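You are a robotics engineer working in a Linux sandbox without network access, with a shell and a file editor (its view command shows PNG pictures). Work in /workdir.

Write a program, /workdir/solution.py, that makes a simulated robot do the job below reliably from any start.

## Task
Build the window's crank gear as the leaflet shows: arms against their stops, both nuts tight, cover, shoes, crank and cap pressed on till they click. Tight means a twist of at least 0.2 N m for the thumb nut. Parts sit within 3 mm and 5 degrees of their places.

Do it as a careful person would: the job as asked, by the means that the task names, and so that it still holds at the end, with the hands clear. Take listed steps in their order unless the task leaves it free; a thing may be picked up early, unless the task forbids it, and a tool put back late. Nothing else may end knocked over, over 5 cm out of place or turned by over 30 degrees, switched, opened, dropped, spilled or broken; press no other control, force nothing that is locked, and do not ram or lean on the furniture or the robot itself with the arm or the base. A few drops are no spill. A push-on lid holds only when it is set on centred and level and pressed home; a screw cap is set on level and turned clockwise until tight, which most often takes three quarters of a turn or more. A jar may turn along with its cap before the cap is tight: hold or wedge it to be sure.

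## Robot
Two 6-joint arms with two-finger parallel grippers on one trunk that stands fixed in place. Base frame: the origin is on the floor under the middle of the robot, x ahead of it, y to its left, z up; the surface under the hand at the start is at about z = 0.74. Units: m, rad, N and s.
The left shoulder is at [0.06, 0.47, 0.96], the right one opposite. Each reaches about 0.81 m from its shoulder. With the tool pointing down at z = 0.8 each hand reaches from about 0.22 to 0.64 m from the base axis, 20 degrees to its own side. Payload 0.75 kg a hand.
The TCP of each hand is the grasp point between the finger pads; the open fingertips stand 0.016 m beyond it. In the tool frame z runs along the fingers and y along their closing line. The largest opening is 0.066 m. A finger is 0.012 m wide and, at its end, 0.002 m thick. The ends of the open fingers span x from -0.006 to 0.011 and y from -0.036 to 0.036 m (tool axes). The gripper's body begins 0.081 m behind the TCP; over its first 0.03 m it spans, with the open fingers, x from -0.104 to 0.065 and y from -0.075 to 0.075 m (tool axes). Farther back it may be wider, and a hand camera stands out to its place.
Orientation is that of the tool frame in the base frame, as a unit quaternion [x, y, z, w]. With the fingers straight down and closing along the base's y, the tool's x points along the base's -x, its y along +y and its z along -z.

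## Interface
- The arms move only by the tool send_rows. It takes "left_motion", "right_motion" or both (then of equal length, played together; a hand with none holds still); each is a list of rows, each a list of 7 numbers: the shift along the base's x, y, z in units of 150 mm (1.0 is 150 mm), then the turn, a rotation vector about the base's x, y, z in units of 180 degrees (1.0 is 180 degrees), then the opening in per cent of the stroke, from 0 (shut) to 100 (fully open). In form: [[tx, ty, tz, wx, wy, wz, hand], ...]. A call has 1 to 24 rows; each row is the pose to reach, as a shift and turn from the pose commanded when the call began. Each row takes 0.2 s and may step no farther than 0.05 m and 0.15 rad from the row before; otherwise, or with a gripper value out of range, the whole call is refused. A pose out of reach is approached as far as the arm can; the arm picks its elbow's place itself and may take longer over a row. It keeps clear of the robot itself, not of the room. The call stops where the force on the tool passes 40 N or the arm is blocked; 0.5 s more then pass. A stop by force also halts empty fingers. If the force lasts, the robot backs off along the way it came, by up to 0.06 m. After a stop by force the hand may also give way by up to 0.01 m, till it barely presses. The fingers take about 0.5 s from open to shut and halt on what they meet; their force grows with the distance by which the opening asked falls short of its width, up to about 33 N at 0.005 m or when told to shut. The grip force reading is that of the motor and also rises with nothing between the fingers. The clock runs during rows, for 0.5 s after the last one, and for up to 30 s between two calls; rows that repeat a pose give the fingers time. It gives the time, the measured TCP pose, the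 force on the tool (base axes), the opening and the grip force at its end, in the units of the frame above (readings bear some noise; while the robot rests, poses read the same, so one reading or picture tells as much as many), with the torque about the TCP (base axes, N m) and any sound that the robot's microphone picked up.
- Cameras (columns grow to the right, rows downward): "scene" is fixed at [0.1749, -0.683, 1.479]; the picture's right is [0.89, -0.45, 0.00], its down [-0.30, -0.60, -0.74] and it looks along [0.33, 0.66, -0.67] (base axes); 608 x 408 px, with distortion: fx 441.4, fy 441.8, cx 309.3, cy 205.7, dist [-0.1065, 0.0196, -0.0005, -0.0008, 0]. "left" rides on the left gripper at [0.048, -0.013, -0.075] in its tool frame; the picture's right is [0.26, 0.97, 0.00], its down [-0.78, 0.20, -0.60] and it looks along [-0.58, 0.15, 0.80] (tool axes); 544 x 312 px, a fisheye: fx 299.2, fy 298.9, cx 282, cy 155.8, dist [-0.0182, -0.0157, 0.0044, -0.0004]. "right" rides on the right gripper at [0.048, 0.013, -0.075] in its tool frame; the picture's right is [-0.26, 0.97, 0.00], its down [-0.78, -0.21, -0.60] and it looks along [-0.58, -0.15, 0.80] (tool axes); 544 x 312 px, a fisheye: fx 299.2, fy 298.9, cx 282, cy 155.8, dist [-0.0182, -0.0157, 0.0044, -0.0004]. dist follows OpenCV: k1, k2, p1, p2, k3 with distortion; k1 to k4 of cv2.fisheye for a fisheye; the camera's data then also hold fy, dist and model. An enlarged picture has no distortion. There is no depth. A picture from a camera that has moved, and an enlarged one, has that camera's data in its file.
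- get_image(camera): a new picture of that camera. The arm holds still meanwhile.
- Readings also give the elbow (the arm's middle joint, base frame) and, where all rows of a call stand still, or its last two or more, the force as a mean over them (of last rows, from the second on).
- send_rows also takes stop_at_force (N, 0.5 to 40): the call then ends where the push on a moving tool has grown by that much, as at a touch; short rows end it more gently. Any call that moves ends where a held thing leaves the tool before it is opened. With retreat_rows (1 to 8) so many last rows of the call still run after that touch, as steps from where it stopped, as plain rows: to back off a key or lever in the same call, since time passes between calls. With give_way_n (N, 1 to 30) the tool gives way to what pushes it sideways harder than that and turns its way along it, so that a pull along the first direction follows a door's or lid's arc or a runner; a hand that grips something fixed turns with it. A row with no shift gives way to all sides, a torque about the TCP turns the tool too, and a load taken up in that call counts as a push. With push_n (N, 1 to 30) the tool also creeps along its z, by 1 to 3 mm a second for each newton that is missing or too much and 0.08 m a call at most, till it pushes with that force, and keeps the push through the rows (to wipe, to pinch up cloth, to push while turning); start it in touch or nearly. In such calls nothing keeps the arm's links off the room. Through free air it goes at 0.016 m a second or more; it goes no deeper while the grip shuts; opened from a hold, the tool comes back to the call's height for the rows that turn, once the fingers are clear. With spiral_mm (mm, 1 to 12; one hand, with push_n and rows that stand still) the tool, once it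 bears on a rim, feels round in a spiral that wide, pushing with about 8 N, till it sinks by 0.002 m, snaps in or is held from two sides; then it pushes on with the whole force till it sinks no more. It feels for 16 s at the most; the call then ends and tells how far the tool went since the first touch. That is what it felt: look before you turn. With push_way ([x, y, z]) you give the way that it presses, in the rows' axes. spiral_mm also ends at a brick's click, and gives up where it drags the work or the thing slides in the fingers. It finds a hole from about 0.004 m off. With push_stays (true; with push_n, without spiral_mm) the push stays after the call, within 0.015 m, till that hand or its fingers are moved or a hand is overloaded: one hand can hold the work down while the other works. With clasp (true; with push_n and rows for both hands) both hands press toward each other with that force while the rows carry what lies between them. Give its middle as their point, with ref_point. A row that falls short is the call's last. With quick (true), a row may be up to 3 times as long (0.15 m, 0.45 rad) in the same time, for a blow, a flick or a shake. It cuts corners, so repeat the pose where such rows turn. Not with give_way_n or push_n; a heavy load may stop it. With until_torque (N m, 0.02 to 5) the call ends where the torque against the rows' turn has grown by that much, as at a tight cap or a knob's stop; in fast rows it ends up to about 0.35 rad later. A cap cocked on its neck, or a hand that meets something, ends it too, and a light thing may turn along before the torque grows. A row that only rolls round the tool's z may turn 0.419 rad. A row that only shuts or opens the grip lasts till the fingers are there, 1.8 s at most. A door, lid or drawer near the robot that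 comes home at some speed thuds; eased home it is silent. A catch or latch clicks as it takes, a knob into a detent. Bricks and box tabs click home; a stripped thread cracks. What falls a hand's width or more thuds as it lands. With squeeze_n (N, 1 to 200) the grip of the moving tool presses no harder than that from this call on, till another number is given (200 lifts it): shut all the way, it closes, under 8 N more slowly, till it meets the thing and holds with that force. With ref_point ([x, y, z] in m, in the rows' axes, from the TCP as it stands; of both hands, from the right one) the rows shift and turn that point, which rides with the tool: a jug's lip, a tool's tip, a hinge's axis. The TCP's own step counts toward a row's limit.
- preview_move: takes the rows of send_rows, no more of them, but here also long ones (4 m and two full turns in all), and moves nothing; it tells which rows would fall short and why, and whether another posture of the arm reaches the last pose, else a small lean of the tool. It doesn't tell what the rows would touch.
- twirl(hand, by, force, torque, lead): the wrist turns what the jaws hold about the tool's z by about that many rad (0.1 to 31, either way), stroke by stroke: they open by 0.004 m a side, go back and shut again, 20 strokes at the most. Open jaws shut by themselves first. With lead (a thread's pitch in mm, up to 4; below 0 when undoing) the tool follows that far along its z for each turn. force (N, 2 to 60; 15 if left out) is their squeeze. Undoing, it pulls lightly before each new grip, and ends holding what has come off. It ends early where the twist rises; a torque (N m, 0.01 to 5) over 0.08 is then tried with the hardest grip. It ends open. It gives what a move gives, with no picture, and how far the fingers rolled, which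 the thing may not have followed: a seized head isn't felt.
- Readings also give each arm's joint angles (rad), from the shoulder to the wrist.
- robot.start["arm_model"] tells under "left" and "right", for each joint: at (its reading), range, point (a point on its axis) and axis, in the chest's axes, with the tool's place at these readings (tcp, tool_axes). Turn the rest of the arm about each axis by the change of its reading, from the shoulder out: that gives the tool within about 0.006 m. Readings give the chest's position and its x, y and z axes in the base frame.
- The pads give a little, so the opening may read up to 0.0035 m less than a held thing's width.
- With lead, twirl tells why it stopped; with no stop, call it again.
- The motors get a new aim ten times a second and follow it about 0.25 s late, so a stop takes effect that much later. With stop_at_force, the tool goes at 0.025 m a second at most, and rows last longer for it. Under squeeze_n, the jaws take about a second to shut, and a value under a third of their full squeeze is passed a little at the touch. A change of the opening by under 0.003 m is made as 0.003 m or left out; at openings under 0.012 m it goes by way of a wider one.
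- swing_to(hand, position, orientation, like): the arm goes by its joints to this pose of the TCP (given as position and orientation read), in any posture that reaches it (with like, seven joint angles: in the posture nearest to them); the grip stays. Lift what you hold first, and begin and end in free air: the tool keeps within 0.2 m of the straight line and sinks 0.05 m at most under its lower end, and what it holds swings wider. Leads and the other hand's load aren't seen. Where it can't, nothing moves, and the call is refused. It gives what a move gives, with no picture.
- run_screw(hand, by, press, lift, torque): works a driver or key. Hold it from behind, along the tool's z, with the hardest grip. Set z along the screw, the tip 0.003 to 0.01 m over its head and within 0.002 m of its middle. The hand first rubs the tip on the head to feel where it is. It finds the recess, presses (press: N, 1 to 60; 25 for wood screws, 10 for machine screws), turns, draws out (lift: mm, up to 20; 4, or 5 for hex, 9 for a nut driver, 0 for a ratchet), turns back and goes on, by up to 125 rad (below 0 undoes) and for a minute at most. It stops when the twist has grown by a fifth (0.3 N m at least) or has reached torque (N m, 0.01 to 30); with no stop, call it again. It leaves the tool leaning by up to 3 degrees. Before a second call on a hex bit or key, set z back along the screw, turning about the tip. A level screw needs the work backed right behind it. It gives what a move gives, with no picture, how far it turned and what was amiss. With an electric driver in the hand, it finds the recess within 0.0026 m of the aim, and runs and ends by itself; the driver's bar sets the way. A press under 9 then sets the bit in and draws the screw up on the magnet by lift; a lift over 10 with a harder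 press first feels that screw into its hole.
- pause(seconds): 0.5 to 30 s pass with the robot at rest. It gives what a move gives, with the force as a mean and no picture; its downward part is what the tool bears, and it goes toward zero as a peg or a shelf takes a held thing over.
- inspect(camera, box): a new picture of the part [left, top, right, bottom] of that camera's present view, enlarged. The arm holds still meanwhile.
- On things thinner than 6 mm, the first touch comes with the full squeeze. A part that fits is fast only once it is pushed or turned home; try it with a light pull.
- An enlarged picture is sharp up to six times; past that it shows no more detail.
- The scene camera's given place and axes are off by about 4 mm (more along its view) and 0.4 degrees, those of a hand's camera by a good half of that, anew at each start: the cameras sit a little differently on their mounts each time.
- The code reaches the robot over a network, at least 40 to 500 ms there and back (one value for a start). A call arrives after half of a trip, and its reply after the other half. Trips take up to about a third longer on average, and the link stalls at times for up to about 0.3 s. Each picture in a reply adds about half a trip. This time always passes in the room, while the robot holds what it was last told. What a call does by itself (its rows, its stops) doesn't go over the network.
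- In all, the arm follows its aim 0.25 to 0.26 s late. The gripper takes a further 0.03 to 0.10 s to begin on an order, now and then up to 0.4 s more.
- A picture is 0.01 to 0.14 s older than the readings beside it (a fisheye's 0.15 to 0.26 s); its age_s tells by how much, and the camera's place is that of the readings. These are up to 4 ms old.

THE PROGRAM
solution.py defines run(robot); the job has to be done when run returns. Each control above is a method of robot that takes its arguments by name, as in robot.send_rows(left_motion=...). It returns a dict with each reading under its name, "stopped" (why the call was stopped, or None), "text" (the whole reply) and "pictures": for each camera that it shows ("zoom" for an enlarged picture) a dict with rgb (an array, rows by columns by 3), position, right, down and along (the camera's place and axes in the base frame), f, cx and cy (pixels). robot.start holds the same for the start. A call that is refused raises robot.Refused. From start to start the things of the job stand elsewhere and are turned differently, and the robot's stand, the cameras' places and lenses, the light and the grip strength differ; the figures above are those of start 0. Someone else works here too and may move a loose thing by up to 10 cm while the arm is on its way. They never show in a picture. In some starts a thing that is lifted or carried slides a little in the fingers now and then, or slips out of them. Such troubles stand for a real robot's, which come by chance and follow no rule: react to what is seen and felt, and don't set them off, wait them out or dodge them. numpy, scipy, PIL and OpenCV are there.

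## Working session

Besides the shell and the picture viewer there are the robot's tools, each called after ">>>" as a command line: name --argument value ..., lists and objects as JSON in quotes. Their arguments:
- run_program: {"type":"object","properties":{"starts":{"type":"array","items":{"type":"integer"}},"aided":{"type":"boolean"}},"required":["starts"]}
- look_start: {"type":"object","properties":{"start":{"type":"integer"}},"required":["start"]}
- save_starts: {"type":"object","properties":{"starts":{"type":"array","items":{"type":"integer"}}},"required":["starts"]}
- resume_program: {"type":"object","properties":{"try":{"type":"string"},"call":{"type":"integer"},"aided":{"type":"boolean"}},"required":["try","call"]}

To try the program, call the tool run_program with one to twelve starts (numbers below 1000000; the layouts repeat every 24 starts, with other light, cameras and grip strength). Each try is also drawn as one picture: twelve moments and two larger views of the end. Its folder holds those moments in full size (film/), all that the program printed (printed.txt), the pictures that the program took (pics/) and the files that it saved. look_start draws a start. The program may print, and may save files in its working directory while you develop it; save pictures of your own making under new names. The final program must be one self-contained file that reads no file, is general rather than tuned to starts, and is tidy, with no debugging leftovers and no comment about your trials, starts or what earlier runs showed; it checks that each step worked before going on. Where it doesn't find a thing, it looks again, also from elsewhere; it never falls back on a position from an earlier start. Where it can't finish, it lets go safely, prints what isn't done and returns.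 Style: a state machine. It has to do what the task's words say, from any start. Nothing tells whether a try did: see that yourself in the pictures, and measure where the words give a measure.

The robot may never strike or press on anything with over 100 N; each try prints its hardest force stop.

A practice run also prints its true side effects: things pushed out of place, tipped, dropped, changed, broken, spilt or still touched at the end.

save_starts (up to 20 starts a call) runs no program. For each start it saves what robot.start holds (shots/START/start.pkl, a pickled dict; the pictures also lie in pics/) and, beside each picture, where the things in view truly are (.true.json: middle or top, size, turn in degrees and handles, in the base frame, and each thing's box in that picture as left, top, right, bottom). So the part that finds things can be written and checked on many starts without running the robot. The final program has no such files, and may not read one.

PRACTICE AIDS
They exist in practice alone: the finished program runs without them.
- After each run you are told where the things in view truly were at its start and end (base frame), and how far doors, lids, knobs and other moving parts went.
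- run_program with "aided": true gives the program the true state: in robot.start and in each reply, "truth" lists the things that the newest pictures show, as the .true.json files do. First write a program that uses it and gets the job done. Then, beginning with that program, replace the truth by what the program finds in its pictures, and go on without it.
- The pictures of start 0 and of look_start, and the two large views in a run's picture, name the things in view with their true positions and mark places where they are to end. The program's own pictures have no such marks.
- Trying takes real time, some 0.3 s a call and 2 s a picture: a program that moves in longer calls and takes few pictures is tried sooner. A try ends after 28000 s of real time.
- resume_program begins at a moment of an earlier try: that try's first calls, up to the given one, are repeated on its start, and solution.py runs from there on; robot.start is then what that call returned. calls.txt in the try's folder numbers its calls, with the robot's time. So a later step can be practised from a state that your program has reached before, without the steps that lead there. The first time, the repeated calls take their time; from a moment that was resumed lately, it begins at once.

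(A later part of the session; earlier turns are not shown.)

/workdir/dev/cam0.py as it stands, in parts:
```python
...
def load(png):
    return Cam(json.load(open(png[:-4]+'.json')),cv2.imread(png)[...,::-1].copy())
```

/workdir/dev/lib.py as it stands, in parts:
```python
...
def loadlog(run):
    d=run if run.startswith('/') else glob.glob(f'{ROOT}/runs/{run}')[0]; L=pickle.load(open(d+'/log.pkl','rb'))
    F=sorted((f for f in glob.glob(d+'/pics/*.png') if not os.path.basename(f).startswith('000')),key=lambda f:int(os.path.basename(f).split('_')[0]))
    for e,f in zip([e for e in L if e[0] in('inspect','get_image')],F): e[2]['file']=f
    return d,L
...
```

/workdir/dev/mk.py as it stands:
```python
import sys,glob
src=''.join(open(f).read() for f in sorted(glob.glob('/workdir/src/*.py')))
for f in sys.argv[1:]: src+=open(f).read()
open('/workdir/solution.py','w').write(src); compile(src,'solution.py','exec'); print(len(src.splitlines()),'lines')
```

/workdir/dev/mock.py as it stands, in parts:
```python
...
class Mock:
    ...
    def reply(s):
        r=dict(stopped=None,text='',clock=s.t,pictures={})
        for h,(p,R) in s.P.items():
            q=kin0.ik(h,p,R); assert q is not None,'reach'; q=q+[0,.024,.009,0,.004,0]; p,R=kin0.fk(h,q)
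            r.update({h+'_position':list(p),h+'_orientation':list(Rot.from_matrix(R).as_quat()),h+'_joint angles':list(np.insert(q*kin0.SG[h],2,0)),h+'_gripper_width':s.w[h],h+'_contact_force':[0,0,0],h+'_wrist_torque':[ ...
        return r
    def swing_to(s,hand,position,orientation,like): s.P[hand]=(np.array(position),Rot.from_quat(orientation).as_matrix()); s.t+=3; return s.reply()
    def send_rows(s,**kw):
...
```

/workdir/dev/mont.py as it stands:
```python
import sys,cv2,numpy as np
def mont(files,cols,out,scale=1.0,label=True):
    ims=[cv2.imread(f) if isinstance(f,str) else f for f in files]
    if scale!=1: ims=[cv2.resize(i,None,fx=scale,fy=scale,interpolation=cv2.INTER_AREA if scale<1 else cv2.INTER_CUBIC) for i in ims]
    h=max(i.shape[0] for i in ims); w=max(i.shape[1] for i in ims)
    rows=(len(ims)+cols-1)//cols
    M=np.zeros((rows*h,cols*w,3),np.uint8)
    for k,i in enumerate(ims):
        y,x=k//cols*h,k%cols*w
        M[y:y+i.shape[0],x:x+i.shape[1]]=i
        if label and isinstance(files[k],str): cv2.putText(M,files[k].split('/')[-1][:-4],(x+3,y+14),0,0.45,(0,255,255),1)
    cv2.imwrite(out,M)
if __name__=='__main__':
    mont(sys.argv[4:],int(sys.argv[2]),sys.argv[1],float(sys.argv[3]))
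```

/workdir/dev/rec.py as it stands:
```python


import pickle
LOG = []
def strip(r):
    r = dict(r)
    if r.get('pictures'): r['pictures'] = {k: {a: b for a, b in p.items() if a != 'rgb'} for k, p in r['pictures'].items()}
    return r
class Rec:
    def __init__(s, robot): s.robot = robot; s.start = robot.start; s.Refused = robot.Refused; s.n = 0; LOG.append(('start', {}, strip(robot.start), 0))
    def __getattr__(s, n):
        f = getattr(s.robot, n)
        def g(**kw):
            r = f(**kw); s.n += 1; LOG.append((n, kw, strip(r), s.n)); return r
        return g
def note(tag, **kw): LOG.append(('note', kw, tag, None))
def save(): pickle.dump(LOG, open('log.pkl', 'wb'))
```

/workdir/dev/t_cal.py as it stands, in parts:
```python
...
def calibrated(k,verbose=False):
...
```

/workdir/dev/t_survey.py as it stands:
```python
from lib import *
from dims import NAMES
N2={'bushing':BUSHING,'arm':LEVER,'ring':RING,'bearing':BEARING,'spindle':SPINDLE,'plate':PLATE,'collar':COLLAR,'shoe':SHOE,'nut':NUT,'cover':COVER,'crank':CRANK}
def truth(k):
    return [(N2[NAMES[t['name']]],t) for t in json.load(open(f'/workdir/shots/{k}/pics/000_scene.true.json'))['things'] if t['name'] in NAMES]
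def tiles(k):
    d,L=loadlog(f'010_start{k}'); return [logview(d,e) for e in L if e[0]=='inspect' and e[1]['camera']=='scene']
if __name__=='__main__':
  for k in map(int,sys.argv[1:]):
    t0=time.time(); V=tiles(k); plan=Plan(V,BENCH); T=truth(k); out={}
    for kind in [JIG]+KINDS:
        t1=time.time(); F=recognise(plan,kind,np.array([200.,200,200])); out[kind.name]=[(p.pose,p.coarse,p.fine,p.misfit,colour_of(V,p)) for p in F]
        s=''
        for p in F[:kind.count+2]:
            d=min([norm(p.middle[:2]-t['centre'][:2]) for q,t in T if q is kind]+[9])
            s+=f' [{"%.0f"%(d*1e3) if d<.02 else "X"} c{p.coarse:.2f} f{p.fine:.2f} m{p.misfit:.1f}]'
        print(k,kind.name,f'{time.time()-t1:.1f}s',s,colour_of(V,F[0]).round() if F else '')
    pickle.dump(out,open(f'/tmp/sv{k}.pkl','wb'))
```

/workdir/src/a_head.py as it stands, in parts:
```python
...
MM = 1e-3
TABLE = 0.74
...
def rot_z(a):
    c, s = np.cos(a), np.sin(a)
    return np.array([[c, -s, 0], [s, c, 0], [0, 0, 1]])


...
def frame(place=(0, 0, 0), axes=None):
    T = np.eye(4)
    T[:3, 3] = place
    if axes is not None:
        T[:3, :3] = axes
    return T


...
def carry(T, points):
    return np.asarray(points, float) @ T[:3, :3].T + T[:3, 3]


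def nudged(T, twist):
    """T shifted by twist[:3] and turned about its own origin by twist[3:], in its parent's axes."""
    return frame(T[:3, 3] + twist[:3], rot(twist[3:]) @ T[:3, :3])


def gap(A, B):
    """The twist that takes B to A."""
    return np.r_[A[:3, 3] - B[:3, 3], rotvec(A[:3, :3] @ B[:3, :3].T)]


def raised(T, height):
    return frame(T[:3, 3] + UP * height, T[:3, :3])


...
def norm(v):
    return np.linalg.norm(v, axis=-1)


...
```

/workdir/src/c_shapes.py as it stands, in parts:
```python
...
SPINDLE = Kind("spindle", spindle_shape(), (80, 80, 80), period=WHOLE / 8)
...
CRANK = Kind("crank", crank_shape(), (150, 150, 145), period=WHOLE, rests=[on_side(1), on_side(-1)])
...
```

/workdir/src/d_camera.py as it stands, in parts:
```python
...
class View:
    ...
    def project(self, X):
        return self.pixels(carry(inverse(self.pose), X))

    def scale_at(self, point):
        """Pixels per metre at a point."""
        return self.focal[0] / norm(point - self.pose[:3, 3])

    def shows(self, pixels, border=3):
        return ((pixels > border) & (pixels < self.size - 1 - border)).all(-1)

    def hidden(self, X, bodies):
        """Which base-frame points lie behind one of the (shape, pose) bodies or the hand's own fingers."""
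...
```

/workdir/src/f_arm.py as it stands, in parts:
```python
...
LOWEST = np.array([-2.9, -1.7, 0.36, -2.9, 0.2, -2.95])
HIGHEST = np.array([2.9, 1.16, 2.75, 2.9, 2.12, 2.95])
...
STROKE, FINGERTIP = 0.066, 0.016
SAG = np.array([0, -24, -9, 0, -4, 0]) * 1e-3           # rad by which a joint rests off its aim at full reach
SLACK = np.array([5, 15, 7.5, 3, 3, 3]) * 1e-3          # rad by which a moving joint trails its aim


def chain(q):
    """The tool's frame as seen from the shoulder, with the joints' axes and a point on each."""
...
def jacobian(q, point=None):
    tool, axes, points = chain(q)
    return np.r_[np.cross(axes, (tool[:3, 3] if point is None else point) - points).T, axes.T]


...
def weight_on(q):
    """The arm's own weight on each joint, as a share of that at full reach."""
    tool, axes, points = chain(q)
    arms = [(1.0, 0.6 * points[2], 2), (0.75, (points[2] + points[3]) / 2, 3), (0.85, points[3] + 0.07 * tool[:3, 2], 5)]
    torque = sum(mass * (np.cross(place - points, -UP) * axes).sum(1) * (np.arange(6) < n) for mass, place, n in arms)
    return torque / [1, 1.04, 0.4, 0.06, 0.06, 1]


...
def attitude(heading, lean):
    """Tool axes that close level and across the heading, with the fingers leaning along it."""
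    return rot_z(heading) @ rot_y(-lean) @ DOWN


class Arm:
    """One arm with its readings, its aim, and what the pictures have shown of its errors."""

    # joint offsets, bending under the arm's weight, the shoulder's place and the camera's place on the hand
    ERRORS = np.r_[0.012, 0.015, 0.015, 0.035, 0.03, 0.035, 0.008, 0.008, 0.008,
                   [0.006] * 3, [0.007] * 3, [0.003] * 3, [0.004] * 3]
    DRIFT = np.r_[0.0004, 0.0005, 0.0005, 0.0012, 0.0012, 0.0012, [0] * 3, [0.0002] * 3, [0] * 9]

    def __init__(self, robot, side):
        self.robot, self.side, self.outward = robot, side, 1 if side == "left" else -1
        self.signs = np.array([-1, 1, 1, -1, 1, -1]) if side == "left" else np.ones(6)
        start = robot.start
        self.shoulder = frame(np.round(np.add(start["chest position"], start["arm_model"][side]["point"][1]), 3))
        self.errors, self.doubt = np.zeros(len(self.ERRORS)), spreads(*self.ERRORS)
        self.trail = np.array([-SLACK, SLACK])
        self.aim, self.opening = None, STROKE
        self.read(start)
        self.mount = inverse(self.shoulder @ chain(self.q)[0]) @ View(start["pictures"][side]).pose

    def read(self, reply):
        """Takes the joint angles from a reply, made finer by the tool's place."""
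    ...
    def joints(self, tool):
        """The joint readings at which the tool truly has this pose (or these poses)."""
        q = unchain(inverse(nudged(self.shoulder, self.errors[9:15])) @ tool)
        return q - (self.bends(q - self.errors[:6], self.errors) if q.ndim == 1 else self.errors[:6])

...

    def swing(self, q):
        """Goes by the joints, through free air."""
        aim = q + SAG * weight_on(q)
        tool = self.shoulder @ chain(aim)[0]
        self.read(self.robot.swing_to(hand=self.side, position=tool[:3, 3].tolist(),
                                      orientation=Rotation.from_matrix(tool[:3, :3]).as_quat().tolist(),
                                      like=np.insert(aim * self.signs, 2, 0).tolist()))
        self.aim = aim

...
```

View /tmp/a.png

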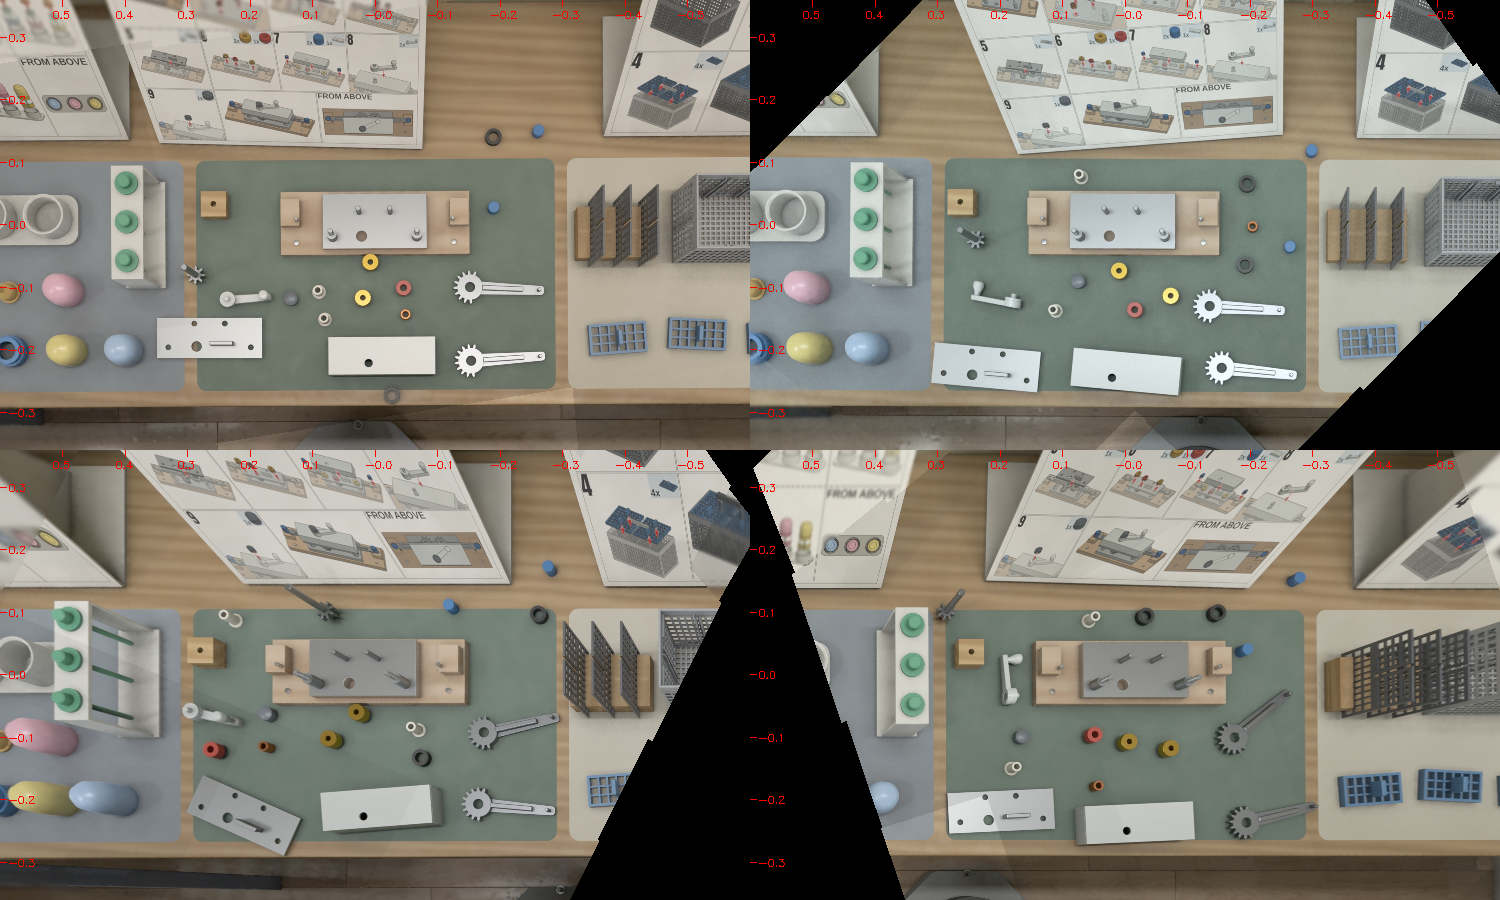

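```bash
cd /workdir && python - <<'E'
p='/workdir/src/f_arm.py'; s=open(p).read()
s=s.replace('''SAG = np.array([0, -24, -9, 0, -4, 0]) * 1e-3           # rad by which a joint rests off its aim at full reach
SLACK = np.array([5, 15, 7.5, 3, 3, 3]) * 1e-3          # rad by which a moving joint trails its aim
''','''SAG = np.array([0, -27, -10, 0, -6, 0]) * 1e-3          # rad by which a joint rests off its aim at full reach
SLACK = np.array([5, 13.5, 7.5, 3, 3, 3]) * 1e-3        # rad by which a moving joint trails its aim
STIFFNESS = np.array([43, 265, 227, 10, 37, 10])        # N m per rad
CRUISE = TABLE + 0.115
''')
s=s.replace("0.012, 0.015, 0.015, 0.035, 0.03, 0.035,","0.015, 0.018, 0.018, 0.05, 0.04, 0.05,")
s=s.replace("DRIFT = np.r_[0.0004, 0.0005, 0.0005, 0.0012, 0.0012, 0.0012, [0] * 3, [0.0002] * 3, [0] * 9]","DRIFT = np.r_[[0.0006] * 3, [0.0016] * 3, [0] * 3, [0.0003] * 3, [0] * 9]")
s=s.replace('''        self.trail = np.array([-SLACK, SLACK])
        self.aim, self.opening = None, STROKE
''','''        self.aim, self.plan, self.lead, self.bias = None, None, np.zeros(6), np.zeros(6)
        self.opening, self.load = STROKE, np.empty((0, 3))
''')
a=s.index("    def swing(")
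s=s[:a]+'''    def wake(self):
        """Gives the arm an aim that is known."""
        aim = self.q + SAG * weight_on(self.q)
        tool = self.shoulder @ chain(aim)[0]
        self.aim, self.plan = aim, self.q
        self.read(self.robot.swing_to(hand=self.side, position=tool[:3, 3].tolist(),
                                      orientation=Rotation.from_matrix(tool[:3, :3]).as_quat().tolist(),
                                      like=np.insert(aim * self.signs, 2, 0).tolist()))

    def send(self, aims, opening=None, **options):
        """Plays joint aims as rows. False where a stop ended them early."""
        self.opening = self.opening if opening is None else float(np.clip(opening, 0, STROKE))
        for first in range(0, len(aims), 24):
            before, batch = chain(self.aim)[0], aims[first:first + 24]
            rows = [[*(gap(chain(aim)[0], before) / np.repeat([0.15, np.pi], 3)).tolist(), 100 * self.opening / STROKE]
                    for aim in batch]
            self.read(self.robot.send_rows(**{f"{self.side}_motion": rows}, **options))
            if self.reply["stopped"]:
                self.aim, self.plan, self.lead = self.q, self.q, np.zeros(6)
                return False
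            self.aim = np.array(batch[-1])
        return True

    def follow(self, path, opening=None, stride=0.044, push=None):
        """Goes through joint readings; each joint's aim leads by its sag, by its friction and by a wrench to exert."""
        aims = [self.aim]
        for q in path:
            self.lead, self.plan = np.clip(self.lead + 10 * (q - self.plan), -SLACK, SLACK), q
            aims.append(q + SAG * weight_on(q) + self.lead + self.bias)
        if push is not None:
            aims.append(aims[-1] + jacobian(self.plan, push[1]).T @ push[0] / STIFFNESS)
        return self.send(paced(aims, stride), opening)

    def grip(self, opening):
        return self.send([self.aim] * 2, opening)

    def line(self, start, goal):
        """Joint readings along the straight way between two poses of the tool."""
        twist = gap(goal, start)
        count = 1 + int(max(norm(twist[:3]) / 0.003, norm(twist[3:]) / 0.03))
        return [np.clip(self.joints(nudged(start, twist * k / count)), LOWEST, HIGHEST) for k in range(1, count + 1)]

    def glide(self, goal, **options):
        return self.follow(self.line(self.tool(self.plan), goal), **options)

    def lowest(self, q):
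        """The height of the lowest point of the hand and its load."""
        return carry(self.tool(q), np.vstack([HAND_CORNERS, self.load]))[:, 2].min()

    def travel(self, goal, opening=None):
        """Goes straight up, over everything on the table and straight down to these joint readings."""
        def way_up(q):
            return [q, *self.line(self.tool(q), raised(self.tool(q), max(0, CRUISE - self.lowest(q))))]

        def lifted(q):
            while self.lowest(q) < CRUISE - 0.002:
                q = q - [0, 0.008, 0, 0, 0, 0]
            return q

        up, down = way_up(self.plan), way_up(goal)[::-1]
        across = np.linspace(up[-1], down[0], 2 + int(np.abs(up[-1] - down[0]).max() / 0.06))
        return self.follow([*up, *map(lifted, across), *down], opening)

    def park(self):
        return self.travel(np.array([1.4 * self.outward, -0.3, 1.95, 0, 1.3, 0]))

    def funnel(self, goal):
        """The way down to a pose, by height, on which every joint keeps turning one way and so lands evenly."""
        end = self.joints(goal)
        rates = (self.joints(raised(goal, 0.005)) - end) / 0.005
        rates += np.array([0, 0.5, -1, 0, 0.5, 0]) * max(0, rates[2] + 1.5)
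        rates = np.where(rates < 0, -1, 1) * np.maximum(np.abs(rates), [0.3, 0, 0, 0.7, 0.7, 0.7])
        return lambda height: end + rates * height

    def land(self, goal, stops=(0.012, 0.006, 0.003, 0), stride=0.002):
        """Comes down the funnel from its top, making up at each stop for what the joints fall short."""
        way = self.funnel(goal)
        for count, height in enumerate(stops):
            if not self.follow(np.linspace(self.plan, way(height), 6)[1:], stride=stride):
                return False
            if height > 0:
                self.bias += np.clip(self.plan - self.q, -0.012, 0.012) / (1 + 0.6 * count)
        return True


def paced(aims, stride):
    """Rows along the joint aims that start and end gently and are at most a stride long."""
    corners = np.array(aims)
    dense = np.vstack([np.linspace(a, b, 2 + int(np.abs(b - a).max() / 0.1))[:-1] for a, b in zip(corners, corners[1:])]
                      + [corners[-1]])
    tools = [chain(q)[0] for q in dense]
    steps = np.array([gap(b, a) for a, b in zip(tools, tools[1:])])
    cost = np.max([norm(steps[:, :3]) / stride, norm(steps[:, 3:]) / min(0.13, 12 * stride),
                   np.abs(np.diff(dense, axis=0)).max(1) / 0.2], 0)
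    along = np.r_[0, np.cumsum(cost + 1e-9)]
    speeds = np.r_[0.5, np.ones(int(np.ceil(max(0, along[-1] - 1.3)))), 0.6, 0.2]
    marks = np.r_[np.cumsum(speeds) / speeds.sum(), 1] * along[-1]
    return np.stack([np.interp(marks, along, dense[:, j]) for j in range(6)], 1)
'''
open(p,'w').write(s)
p='/workdir/src/c_shapes.py'; s=open(p).read()
s+='''

def hand_points(opening):
    """Points on the fingers and on the body of the hand, in the tool's frame."""
    points = []
    for z in (16.5, 14, 11, 7, 2, -4, -11, -19, -28, -38, -48, -58):
        half, thick = 3.5 + 0.37 * (16.5 - z), np.interp(z, [-42, 2.5, 16.5], [22, 3.4, 2.3])
        for x, y, side in itertools.product(np.linspace(-half, half, 3 + int(half / 4)), (0, thick), (1, -1)):
            points.append((2.3 + x, side * (opening / 2 / MM + y), z))
    for low, high in [((-24, -80, -100), (24, 80, -72)), ((32, -26, -105), (66, 26, -74)), ((-132, -26, -150), (-68, 26, -92))]:
        grid = np.stack(np.meshgrid(*(np.linspace(a, b, 2 + int((b - a) / 11)) for a, b in zip(low, high))), -1)
        points += [p for p in grid.reshape(-1, 3) if p[2] == high[2] or p[0] in (low[0], high[0])]
    return np.array(points) * MM


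HAND_CORNERS = hand_points(0.066)[ConvexHull(hand_points(0.066)).vertices]
'''
open(p,'w').write(s)
E
cat > /tmp/run.py <<'E'

def run(robot):
    robot=Rec(robot); rng=np.random.default_rng(1)
    try:
        A={h:Arm(robot,h) for h in('left','right')}
        for a in A.values(): a.wake(); a.park()
        a=A['left']
        for elbow,lean in ((1.2,.5),(.8,.6),(.55,.6)):
            T=frame([.4,.1,.87],attitude(-.8,lean))
            while a.joints(T)[2]>elbow: T[:2,3]+=[.0007,-.0007]
            for stride in (.002,.0008,.0003):
                for rep in range(4):
                    G=nudged(T,np.r_[rng.normal(0,.001,3),0,0,0]); way=a.funnel(G); a.bias*=.5
                    if rep==0 and stride==.002: a.travel(way(.024))
                    else: a.follow([way(.024)])
                    a.follow(np.linspace(a.plan,way(.014),6)[1:],stride=.003); E=[a.plan-a.q]; a.bias+=np.clip(a.plan-a.q,-.012,.012)
                    for n,h in enumerate((.007,.003,0)):
                        a.follow(np.linspace(a.plan,way(h),6)[1:],stride=stride); E.append(a.plan-a.q)
                        if h>0: a.bias+=np.clip(a.plan-a.q,-.012,.012)/(1.5+.5*n)
                    note('land',elbow=elbow,stride=stride,E=E,err=gap(a.tool(),G),bias=a.bias.copy(),q=a.q)
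        a.park()
    finally: save()
E
python dev/mk.py dev/rec.py /tmp/run.py && cd dev && python -c "
import sys; sys.path.insert(0,'..'); import solution,mock,os; os.chdir('/tmp'); m=mock.Mock(0); solution.run(m); print(m.t,len(solution.hand_points(.03)),len(solution.HAND_CORNERS))"
```

```text
981 lines
527.2000000000003 660 24
```

>>> run_program --starts '[0,4]'

```text
start 0: the program ran to its end; ended at 580 s after 201 calls; force stops 0; side effects: none; picture: runs/012_start0/film.png
truly, at the start (base frame, m): pivot bushing middle [0.626, 0.18, 0.749], turned 168.0 degrees; toothed window arm middle [0.328, -0.254, 0.746], turned -95.0 degrees; spacer ring middle [0.632, -0.302, 0.744], turned -59.0 degrees; pivot bushing middle [0.451, -0.109, 0.749], turned 104.0 degrees; toothed window arm middle [0.455, -0.262, 0.746], turned -77.0 degrees; spacer ring middle [0.406, -0.116, 0.744], turned -100.0 degrees; bronze foot bearing middle [0.423, 0.126, 0.746], turned 40.0 degrees; pinion spindle middle [0.632, 0.024, 0.776], turned -155.0 degrees; gear top plate middle [0.316, 0.164, 0.748], turned -114.0 degrees; spindle collar middle [0.417, 0.205, 0.747], turned -23.0 degrees; track shoe middle [0.644, -0.164, 0.746], turned -63.0 degrees; thumb nut middle [0.434, 0.022, 0.747], turned 13.0 degrees; track shoe middle [0.704, -0.32, 0.746], turned 6.0 degrees; thumb nut middle [0.475, -0.021, 0.747], turned 173.0 degrees; gear cover middle [0.323, -0.061, 0.752], turned -86.0 degrees; spare window crank middle [0.471, 0.209, 0.755], turned -103.0 degrees
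truly, at the end (base frame, m): pivot bushing middle [0.626, 0.18, 0.749], turned 168.0 degrees; toothed window arm middle [0.328, -0.254, 0.746], turned -95.0 degrees; spacer ring middle [0.632, -0.302, 0.744], turned -59.0 degrees; pivot bushing middle [0.451, -0.109, 0.749], turned 104.0 degrees; toothed window arm middle [0.455, -0.262, 0.746], turned -77.0 degrees; spacer ring middle [0.406, -0.116, 0.744], turned -100.0 degrees; bronze foot bearing middle [0.423, 0.126, 0.746], turned 40.0 degrees; pinion spindle middle [0.632, 0.024, 0.776], turned -155.0 degrees; gear top plate middle [0.316, 0.164, 0.748], turned -114.0 degrees; spindle collar middle [0.417, 0.205, 0.747], turned -23.0 degrees; track shoe middle [0.644, -0.164, 0.746], turned -63.0 degrees; thumb nut middle [0.434, 0.022, 0.747], turned 13.0 degrees; track shoe middle [0.704, -0.32, 0.746], turned 6.0 degrees; thumb nut middle [0.475, -0.021, 0.747], turned 173.0 degrees; gear cover middle [0.323, -0.061, 0.752], turned -86.0 degrees; spare window crank middle [0.471, 0.209, 0.755], turned -103.0 degrees

start 4: the program ran to its end; ended at 546 s after 202 calls; force stops 0; side effects: none; picture: runs/012_start4/film.png
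truly, at the start (base frame, m): pivot bushing middle [0.388, -0.007, 0.749], turned -136.0 degrees; toothed window arm middle [0.323, -0.287, 0.746], turned -86.0 degrees; spacer ring middle [0.678, -0.279, 0.744], turned 118.0 degrees; pivot bushing middle [0.433, 0.002, 0.749], turned 16.0 degrees; toothed window arm middle [0.436, -0.286, 0.746], turned -93.0 degrees; spacer ring middle [0.266, -0.114, 0.744], turned -93.0 degrees; bronze foot bearing middle [0.394, -0.137, 0.746], turned 120.0 degrees; pinion spindle middle [0.458, 0.195, 0.776], turned 43.0 degrees; gear top plate middle [0.36, 0.177, 0.748], turned -90.0 degrees; spindle collar middle [0.436, -0.134, 0.747], turned -57.0 degrees; track shoe middle [0.564, -0.278, 0.746], turned -117.0 degrees; thumb nut middle [0.421, -0.069, 0.747], turned 4.0 degrees; track shoe middle [0.686, -0.35, 0.746], turned -63.0 degrees; thumb nut middle [0.478, -0.081, 0.747], turned -46.0 degrees; gear cover middle [0.328, -0.099, 0.752], turned -90.0 degrees; spare window crank middle [0.422, 0.118, 0.755], turned -86.0 degrees
truly, at the end (base frame, m): pivot bushing middle [0.388, -0.007, 0.749], turned -136.0 degrees; toothed window arm middle [0.323, -0.287, 0.746], turned -86.0 degrees; spacer ring middle [0.678, -0.279, 0.744], turned 118.0 degrees; pivot bushing middle [0.433, 0.002, 0.749], turned 16.0 degrees; toothed window arm middle [0.436, -0.286, 0.746], turned -93.0 degrees; spacer ring middle [0.266, -0.114, 0.744], turned -93.0 degrees; bronze foot bearing middle [0.394, -0.137, 0.746], turned 120.0 degrees; pinion spindle middle [0.458, 0.195, 0.776], turned 43.0 degrees; gear top plate middle [0.36, 0.177, 0.748], turned -90.0 degrees; spindle collar middle [0.436, -0.134, 0.747], turned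 -57.0 degrees; track shoe middle [0.564, -0.278, 0.746], turned -117.0 degrees; thumb nut middle [0.421, -0.069, 0.747], turned 4.0 degrees; track shoe middle [0.686, -0.35, 0.746], turned -63.0 degrees; thumb nut middle [0.478, -0.081, 0.747], turned -46.0 degrees; gear cover middle [0.328, -0.099, 0.752], turned -90.0 degrees; spare window crank middle [0.422, 0.118, 0.755], turned -86.0 degrees
```

```bash
cd /workdir/dev && cat > /tmp/an.py <<'E'
import sys; sys.path.insert(0,'/workdir/dev')
from lib import *
N=[]
for r in sys.argv[1:]:
    d,L=loadlog(r); N+=[e[1] for e in L if e[0]=='note']
for el in (1.2,.8,.55):
    for st in (.002,.0008,.0003):
        M=[n for n in N if n['elbow']==el and n['stride']==st]; e=np.array([n['err'][:3] for n in M])*1e3@rot_z(-.8); E=np.array([n['E'] for n in M])*1e3
        print(el,st,'rad,tan,z mean',e.mean(0),'sd',e.std(0),'| joints',E[:,-1].mean(0),E[:,-1].std(0),'bias',np.mean([n['bias'] for n in M],0)*1e3)
for n in N[:12:3]: print(np.array(n['E']).T.ravel()*1e3)
E
python /tmp/an.py 012_start0 012_start4
```

```text
1.2 0.002 rad,tan,z mean [ 0.14  0.09 -0.04] sd [0.56 0.52 1.14] | joints [-0.69 -0.95  1.91  2.53 -1.72 -3.18] [0.96 1.65 2.9  2.69 3.88 2.68] bias [ 0.55 -0.19 -1.66 -1.73  0.95 -2.35]
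1.2 0.0008 rad,tan,z mean [-0.36 -0.01 -0.62] sd [0.63 0.37 0.94] | joints [ 0.33  0.36 -2.79 -1.49  2.18  1.29] [0.93 2.05 4.4  3.36 6.05 3.18] bias [ 0.27 -1.44  0.24  0.06  0.98 -2.15]
1.2 0.0003 rad,tan,z mean [ 0.08 -0.25 -0.19] sd [0.36 0.92 1.06] | joints [ 0.92 -0.81  0.94 -2.39 -0.57  2.68] [1.91 2.27 3.38 6.64 4.49 6.57] bias [ 0.73 -1.52 -0.78  0.3  -0.45 -3.02]
0.8 0.002 rad,tan,z mean [ 0.06 -0.31 -0.12] sd [0.57 0.47 1.26] | joints [ 1.25 -2.04  4.22 -3.77 -3.98  1.09] [1.19 3.28 6.23 3.1  5.9  2.4 ] bias [-0.56 -1.07 -1.03  0.71 -0.66 -3.55]
0.8 0.0008 rad,tan,z mean [-0.57 -0.41 -1.39] sd [0.86 0.4  1.66] | joints [ 0.38 -1.17 -1.08  1.15 -1.32 -2.73] [0.63 2.71 4.16 1.51 5.93 1.48] bias [-0.31 -1.12 -1.72  0.76  1.52 -4.64]
0.8 0.0003 rad,tan,z mean [-0.32 -0.49 -0.59] sd [0.6  0.52 1.53] | joints [-0.16 -1.48  2.13  4.31 -3.86 -2.98] [0.61 2.78 6.24 1.89 6.54 2.13] bias [ 0.32 -2.14 -2.85 -0.93  0.69 -2.84]
0.55 0.002 rad,tan,z mean [ 0.27 -0.22 -0.68] sd [0.7  0.68 3.32] | joints [ 0.52 -2.89  3.35 -0.91 -0.26  0.21] [0.87 3.8  7.82 2.03 5.35 2.87] bias [ -0.11 -14.29   0.42  -0.37  -1.55  -2.91]
0.55 0.0008 rad,tan,z mean [-0.32 -0.16 -3.06] sd [0.6 0.5 3.8] | joints [ 0.21 -6.21  3.87  0.13 -2.54 -0.15] [1.21 5.21 9.82 4.24 8.08 4.86] bias [  0.29 -12.49   0.05  -0.45  -1.59  -3.63]
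0.55 0.0003 rad,tan,z mean [ 0.02 -0.27 -1.69] sd [0.51 0.28 3.28] | joints [ 0.06 -2.97  0.66  1.39  1.17 -2.02] [0.53 2.62 5.64 1.5  4.65 3.84] bias [  0.26 -14.86   4.31  -0.06  -4.26  -2.83]
[-1.67  0.09  0.23 -0.56  1.78 -1.83 -2.8  -1.13 -2.58 -0.96  2.72  3.54  6.01 -3.35 -0.25  1.44  3.46  0.07 -1.77 -2.92 -4.89  0.21 -0.59 -0.69]
[ 1.72  0.13 -0.81 -2.02  0.44 -0.04 -3.19 -1.11  1.33 -1.86  3.77 -2.35 -5.35 -2.34  0.51  2.55  0.28  1.32 -1.21  3.28  1.6  -1.3  -4.1  -4.2 ]
[-0.22 -0.55  0.28 -0.24 -3.83 -1.63  2.69  0.72  7.27 -1.44 -6.22 -1.23 -0.95 -1.1  -0.3   1.88 -6.72  3.02  4.77  2.09 -1.13  0.97  2.17  0.07]
[-3.53  1.43  0.98  0.66  0.09 -2.31 -0.98 -2.24 -1.19  4.2   3.3  -1.38  7.36 -3.72 -1.2  -3.97  2.65 -5.66 -5.3   6.2  -9.55  1.55 -0.25  1.65]
```

```bash
cd /workdir; cd dev && cat > /tmp/o.py <<'E'
import sys; sys.path.insert(0,'/workdir/dev')
from t_cal import *
ims=[]
for k,c in ((0,(.476,.126)),(4,(.421,.046)),(7,(.439,.231))):
    W,S,out=calibrated(k); sp=[t for q,t in truth(k) if q is SPINDLE][0]['centre']; cr=[t for q,t in truth(k) if q is CRANK][0]['centre']
    off=W[:3,3]-np.r_[{0:(.53885,-.03953),4:(.53908,-.08915),7:(.53899,.06123)}[k],TABLE]
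    for p,size in ((np.r_[c,.746]+off,.05),(np.r_[sp[:2],.76]+off,.08),(np.array(cr)+off,.1)):
        V=[v for h in out for v in out[h][1] if v.shows(v.project(p),25) and not v.hidden(p[None],())[0]]; V.sort(key=lambda v:-v.scale_at(p))
        for v in (V+V+V)[:2]:
            s=int(v.scale_at(p)*size); im=cv2.getRectSubPix(v.rgb[...,::-1].copy(),(s,s),tuple(map(float,v.project(p))))
            ims.append(cv2.resize((255*(im/255.)**.6).astype(np.uint8),(230,230),interpolation=cv2.INTER_CUBIC))
        if not V: ims+=[np.zeros((230,230,3),np.uint8)]*2
mont(ims,6,'/tmp/a.png')
E
python /tmp/o.py
```

```text
(no output)
```

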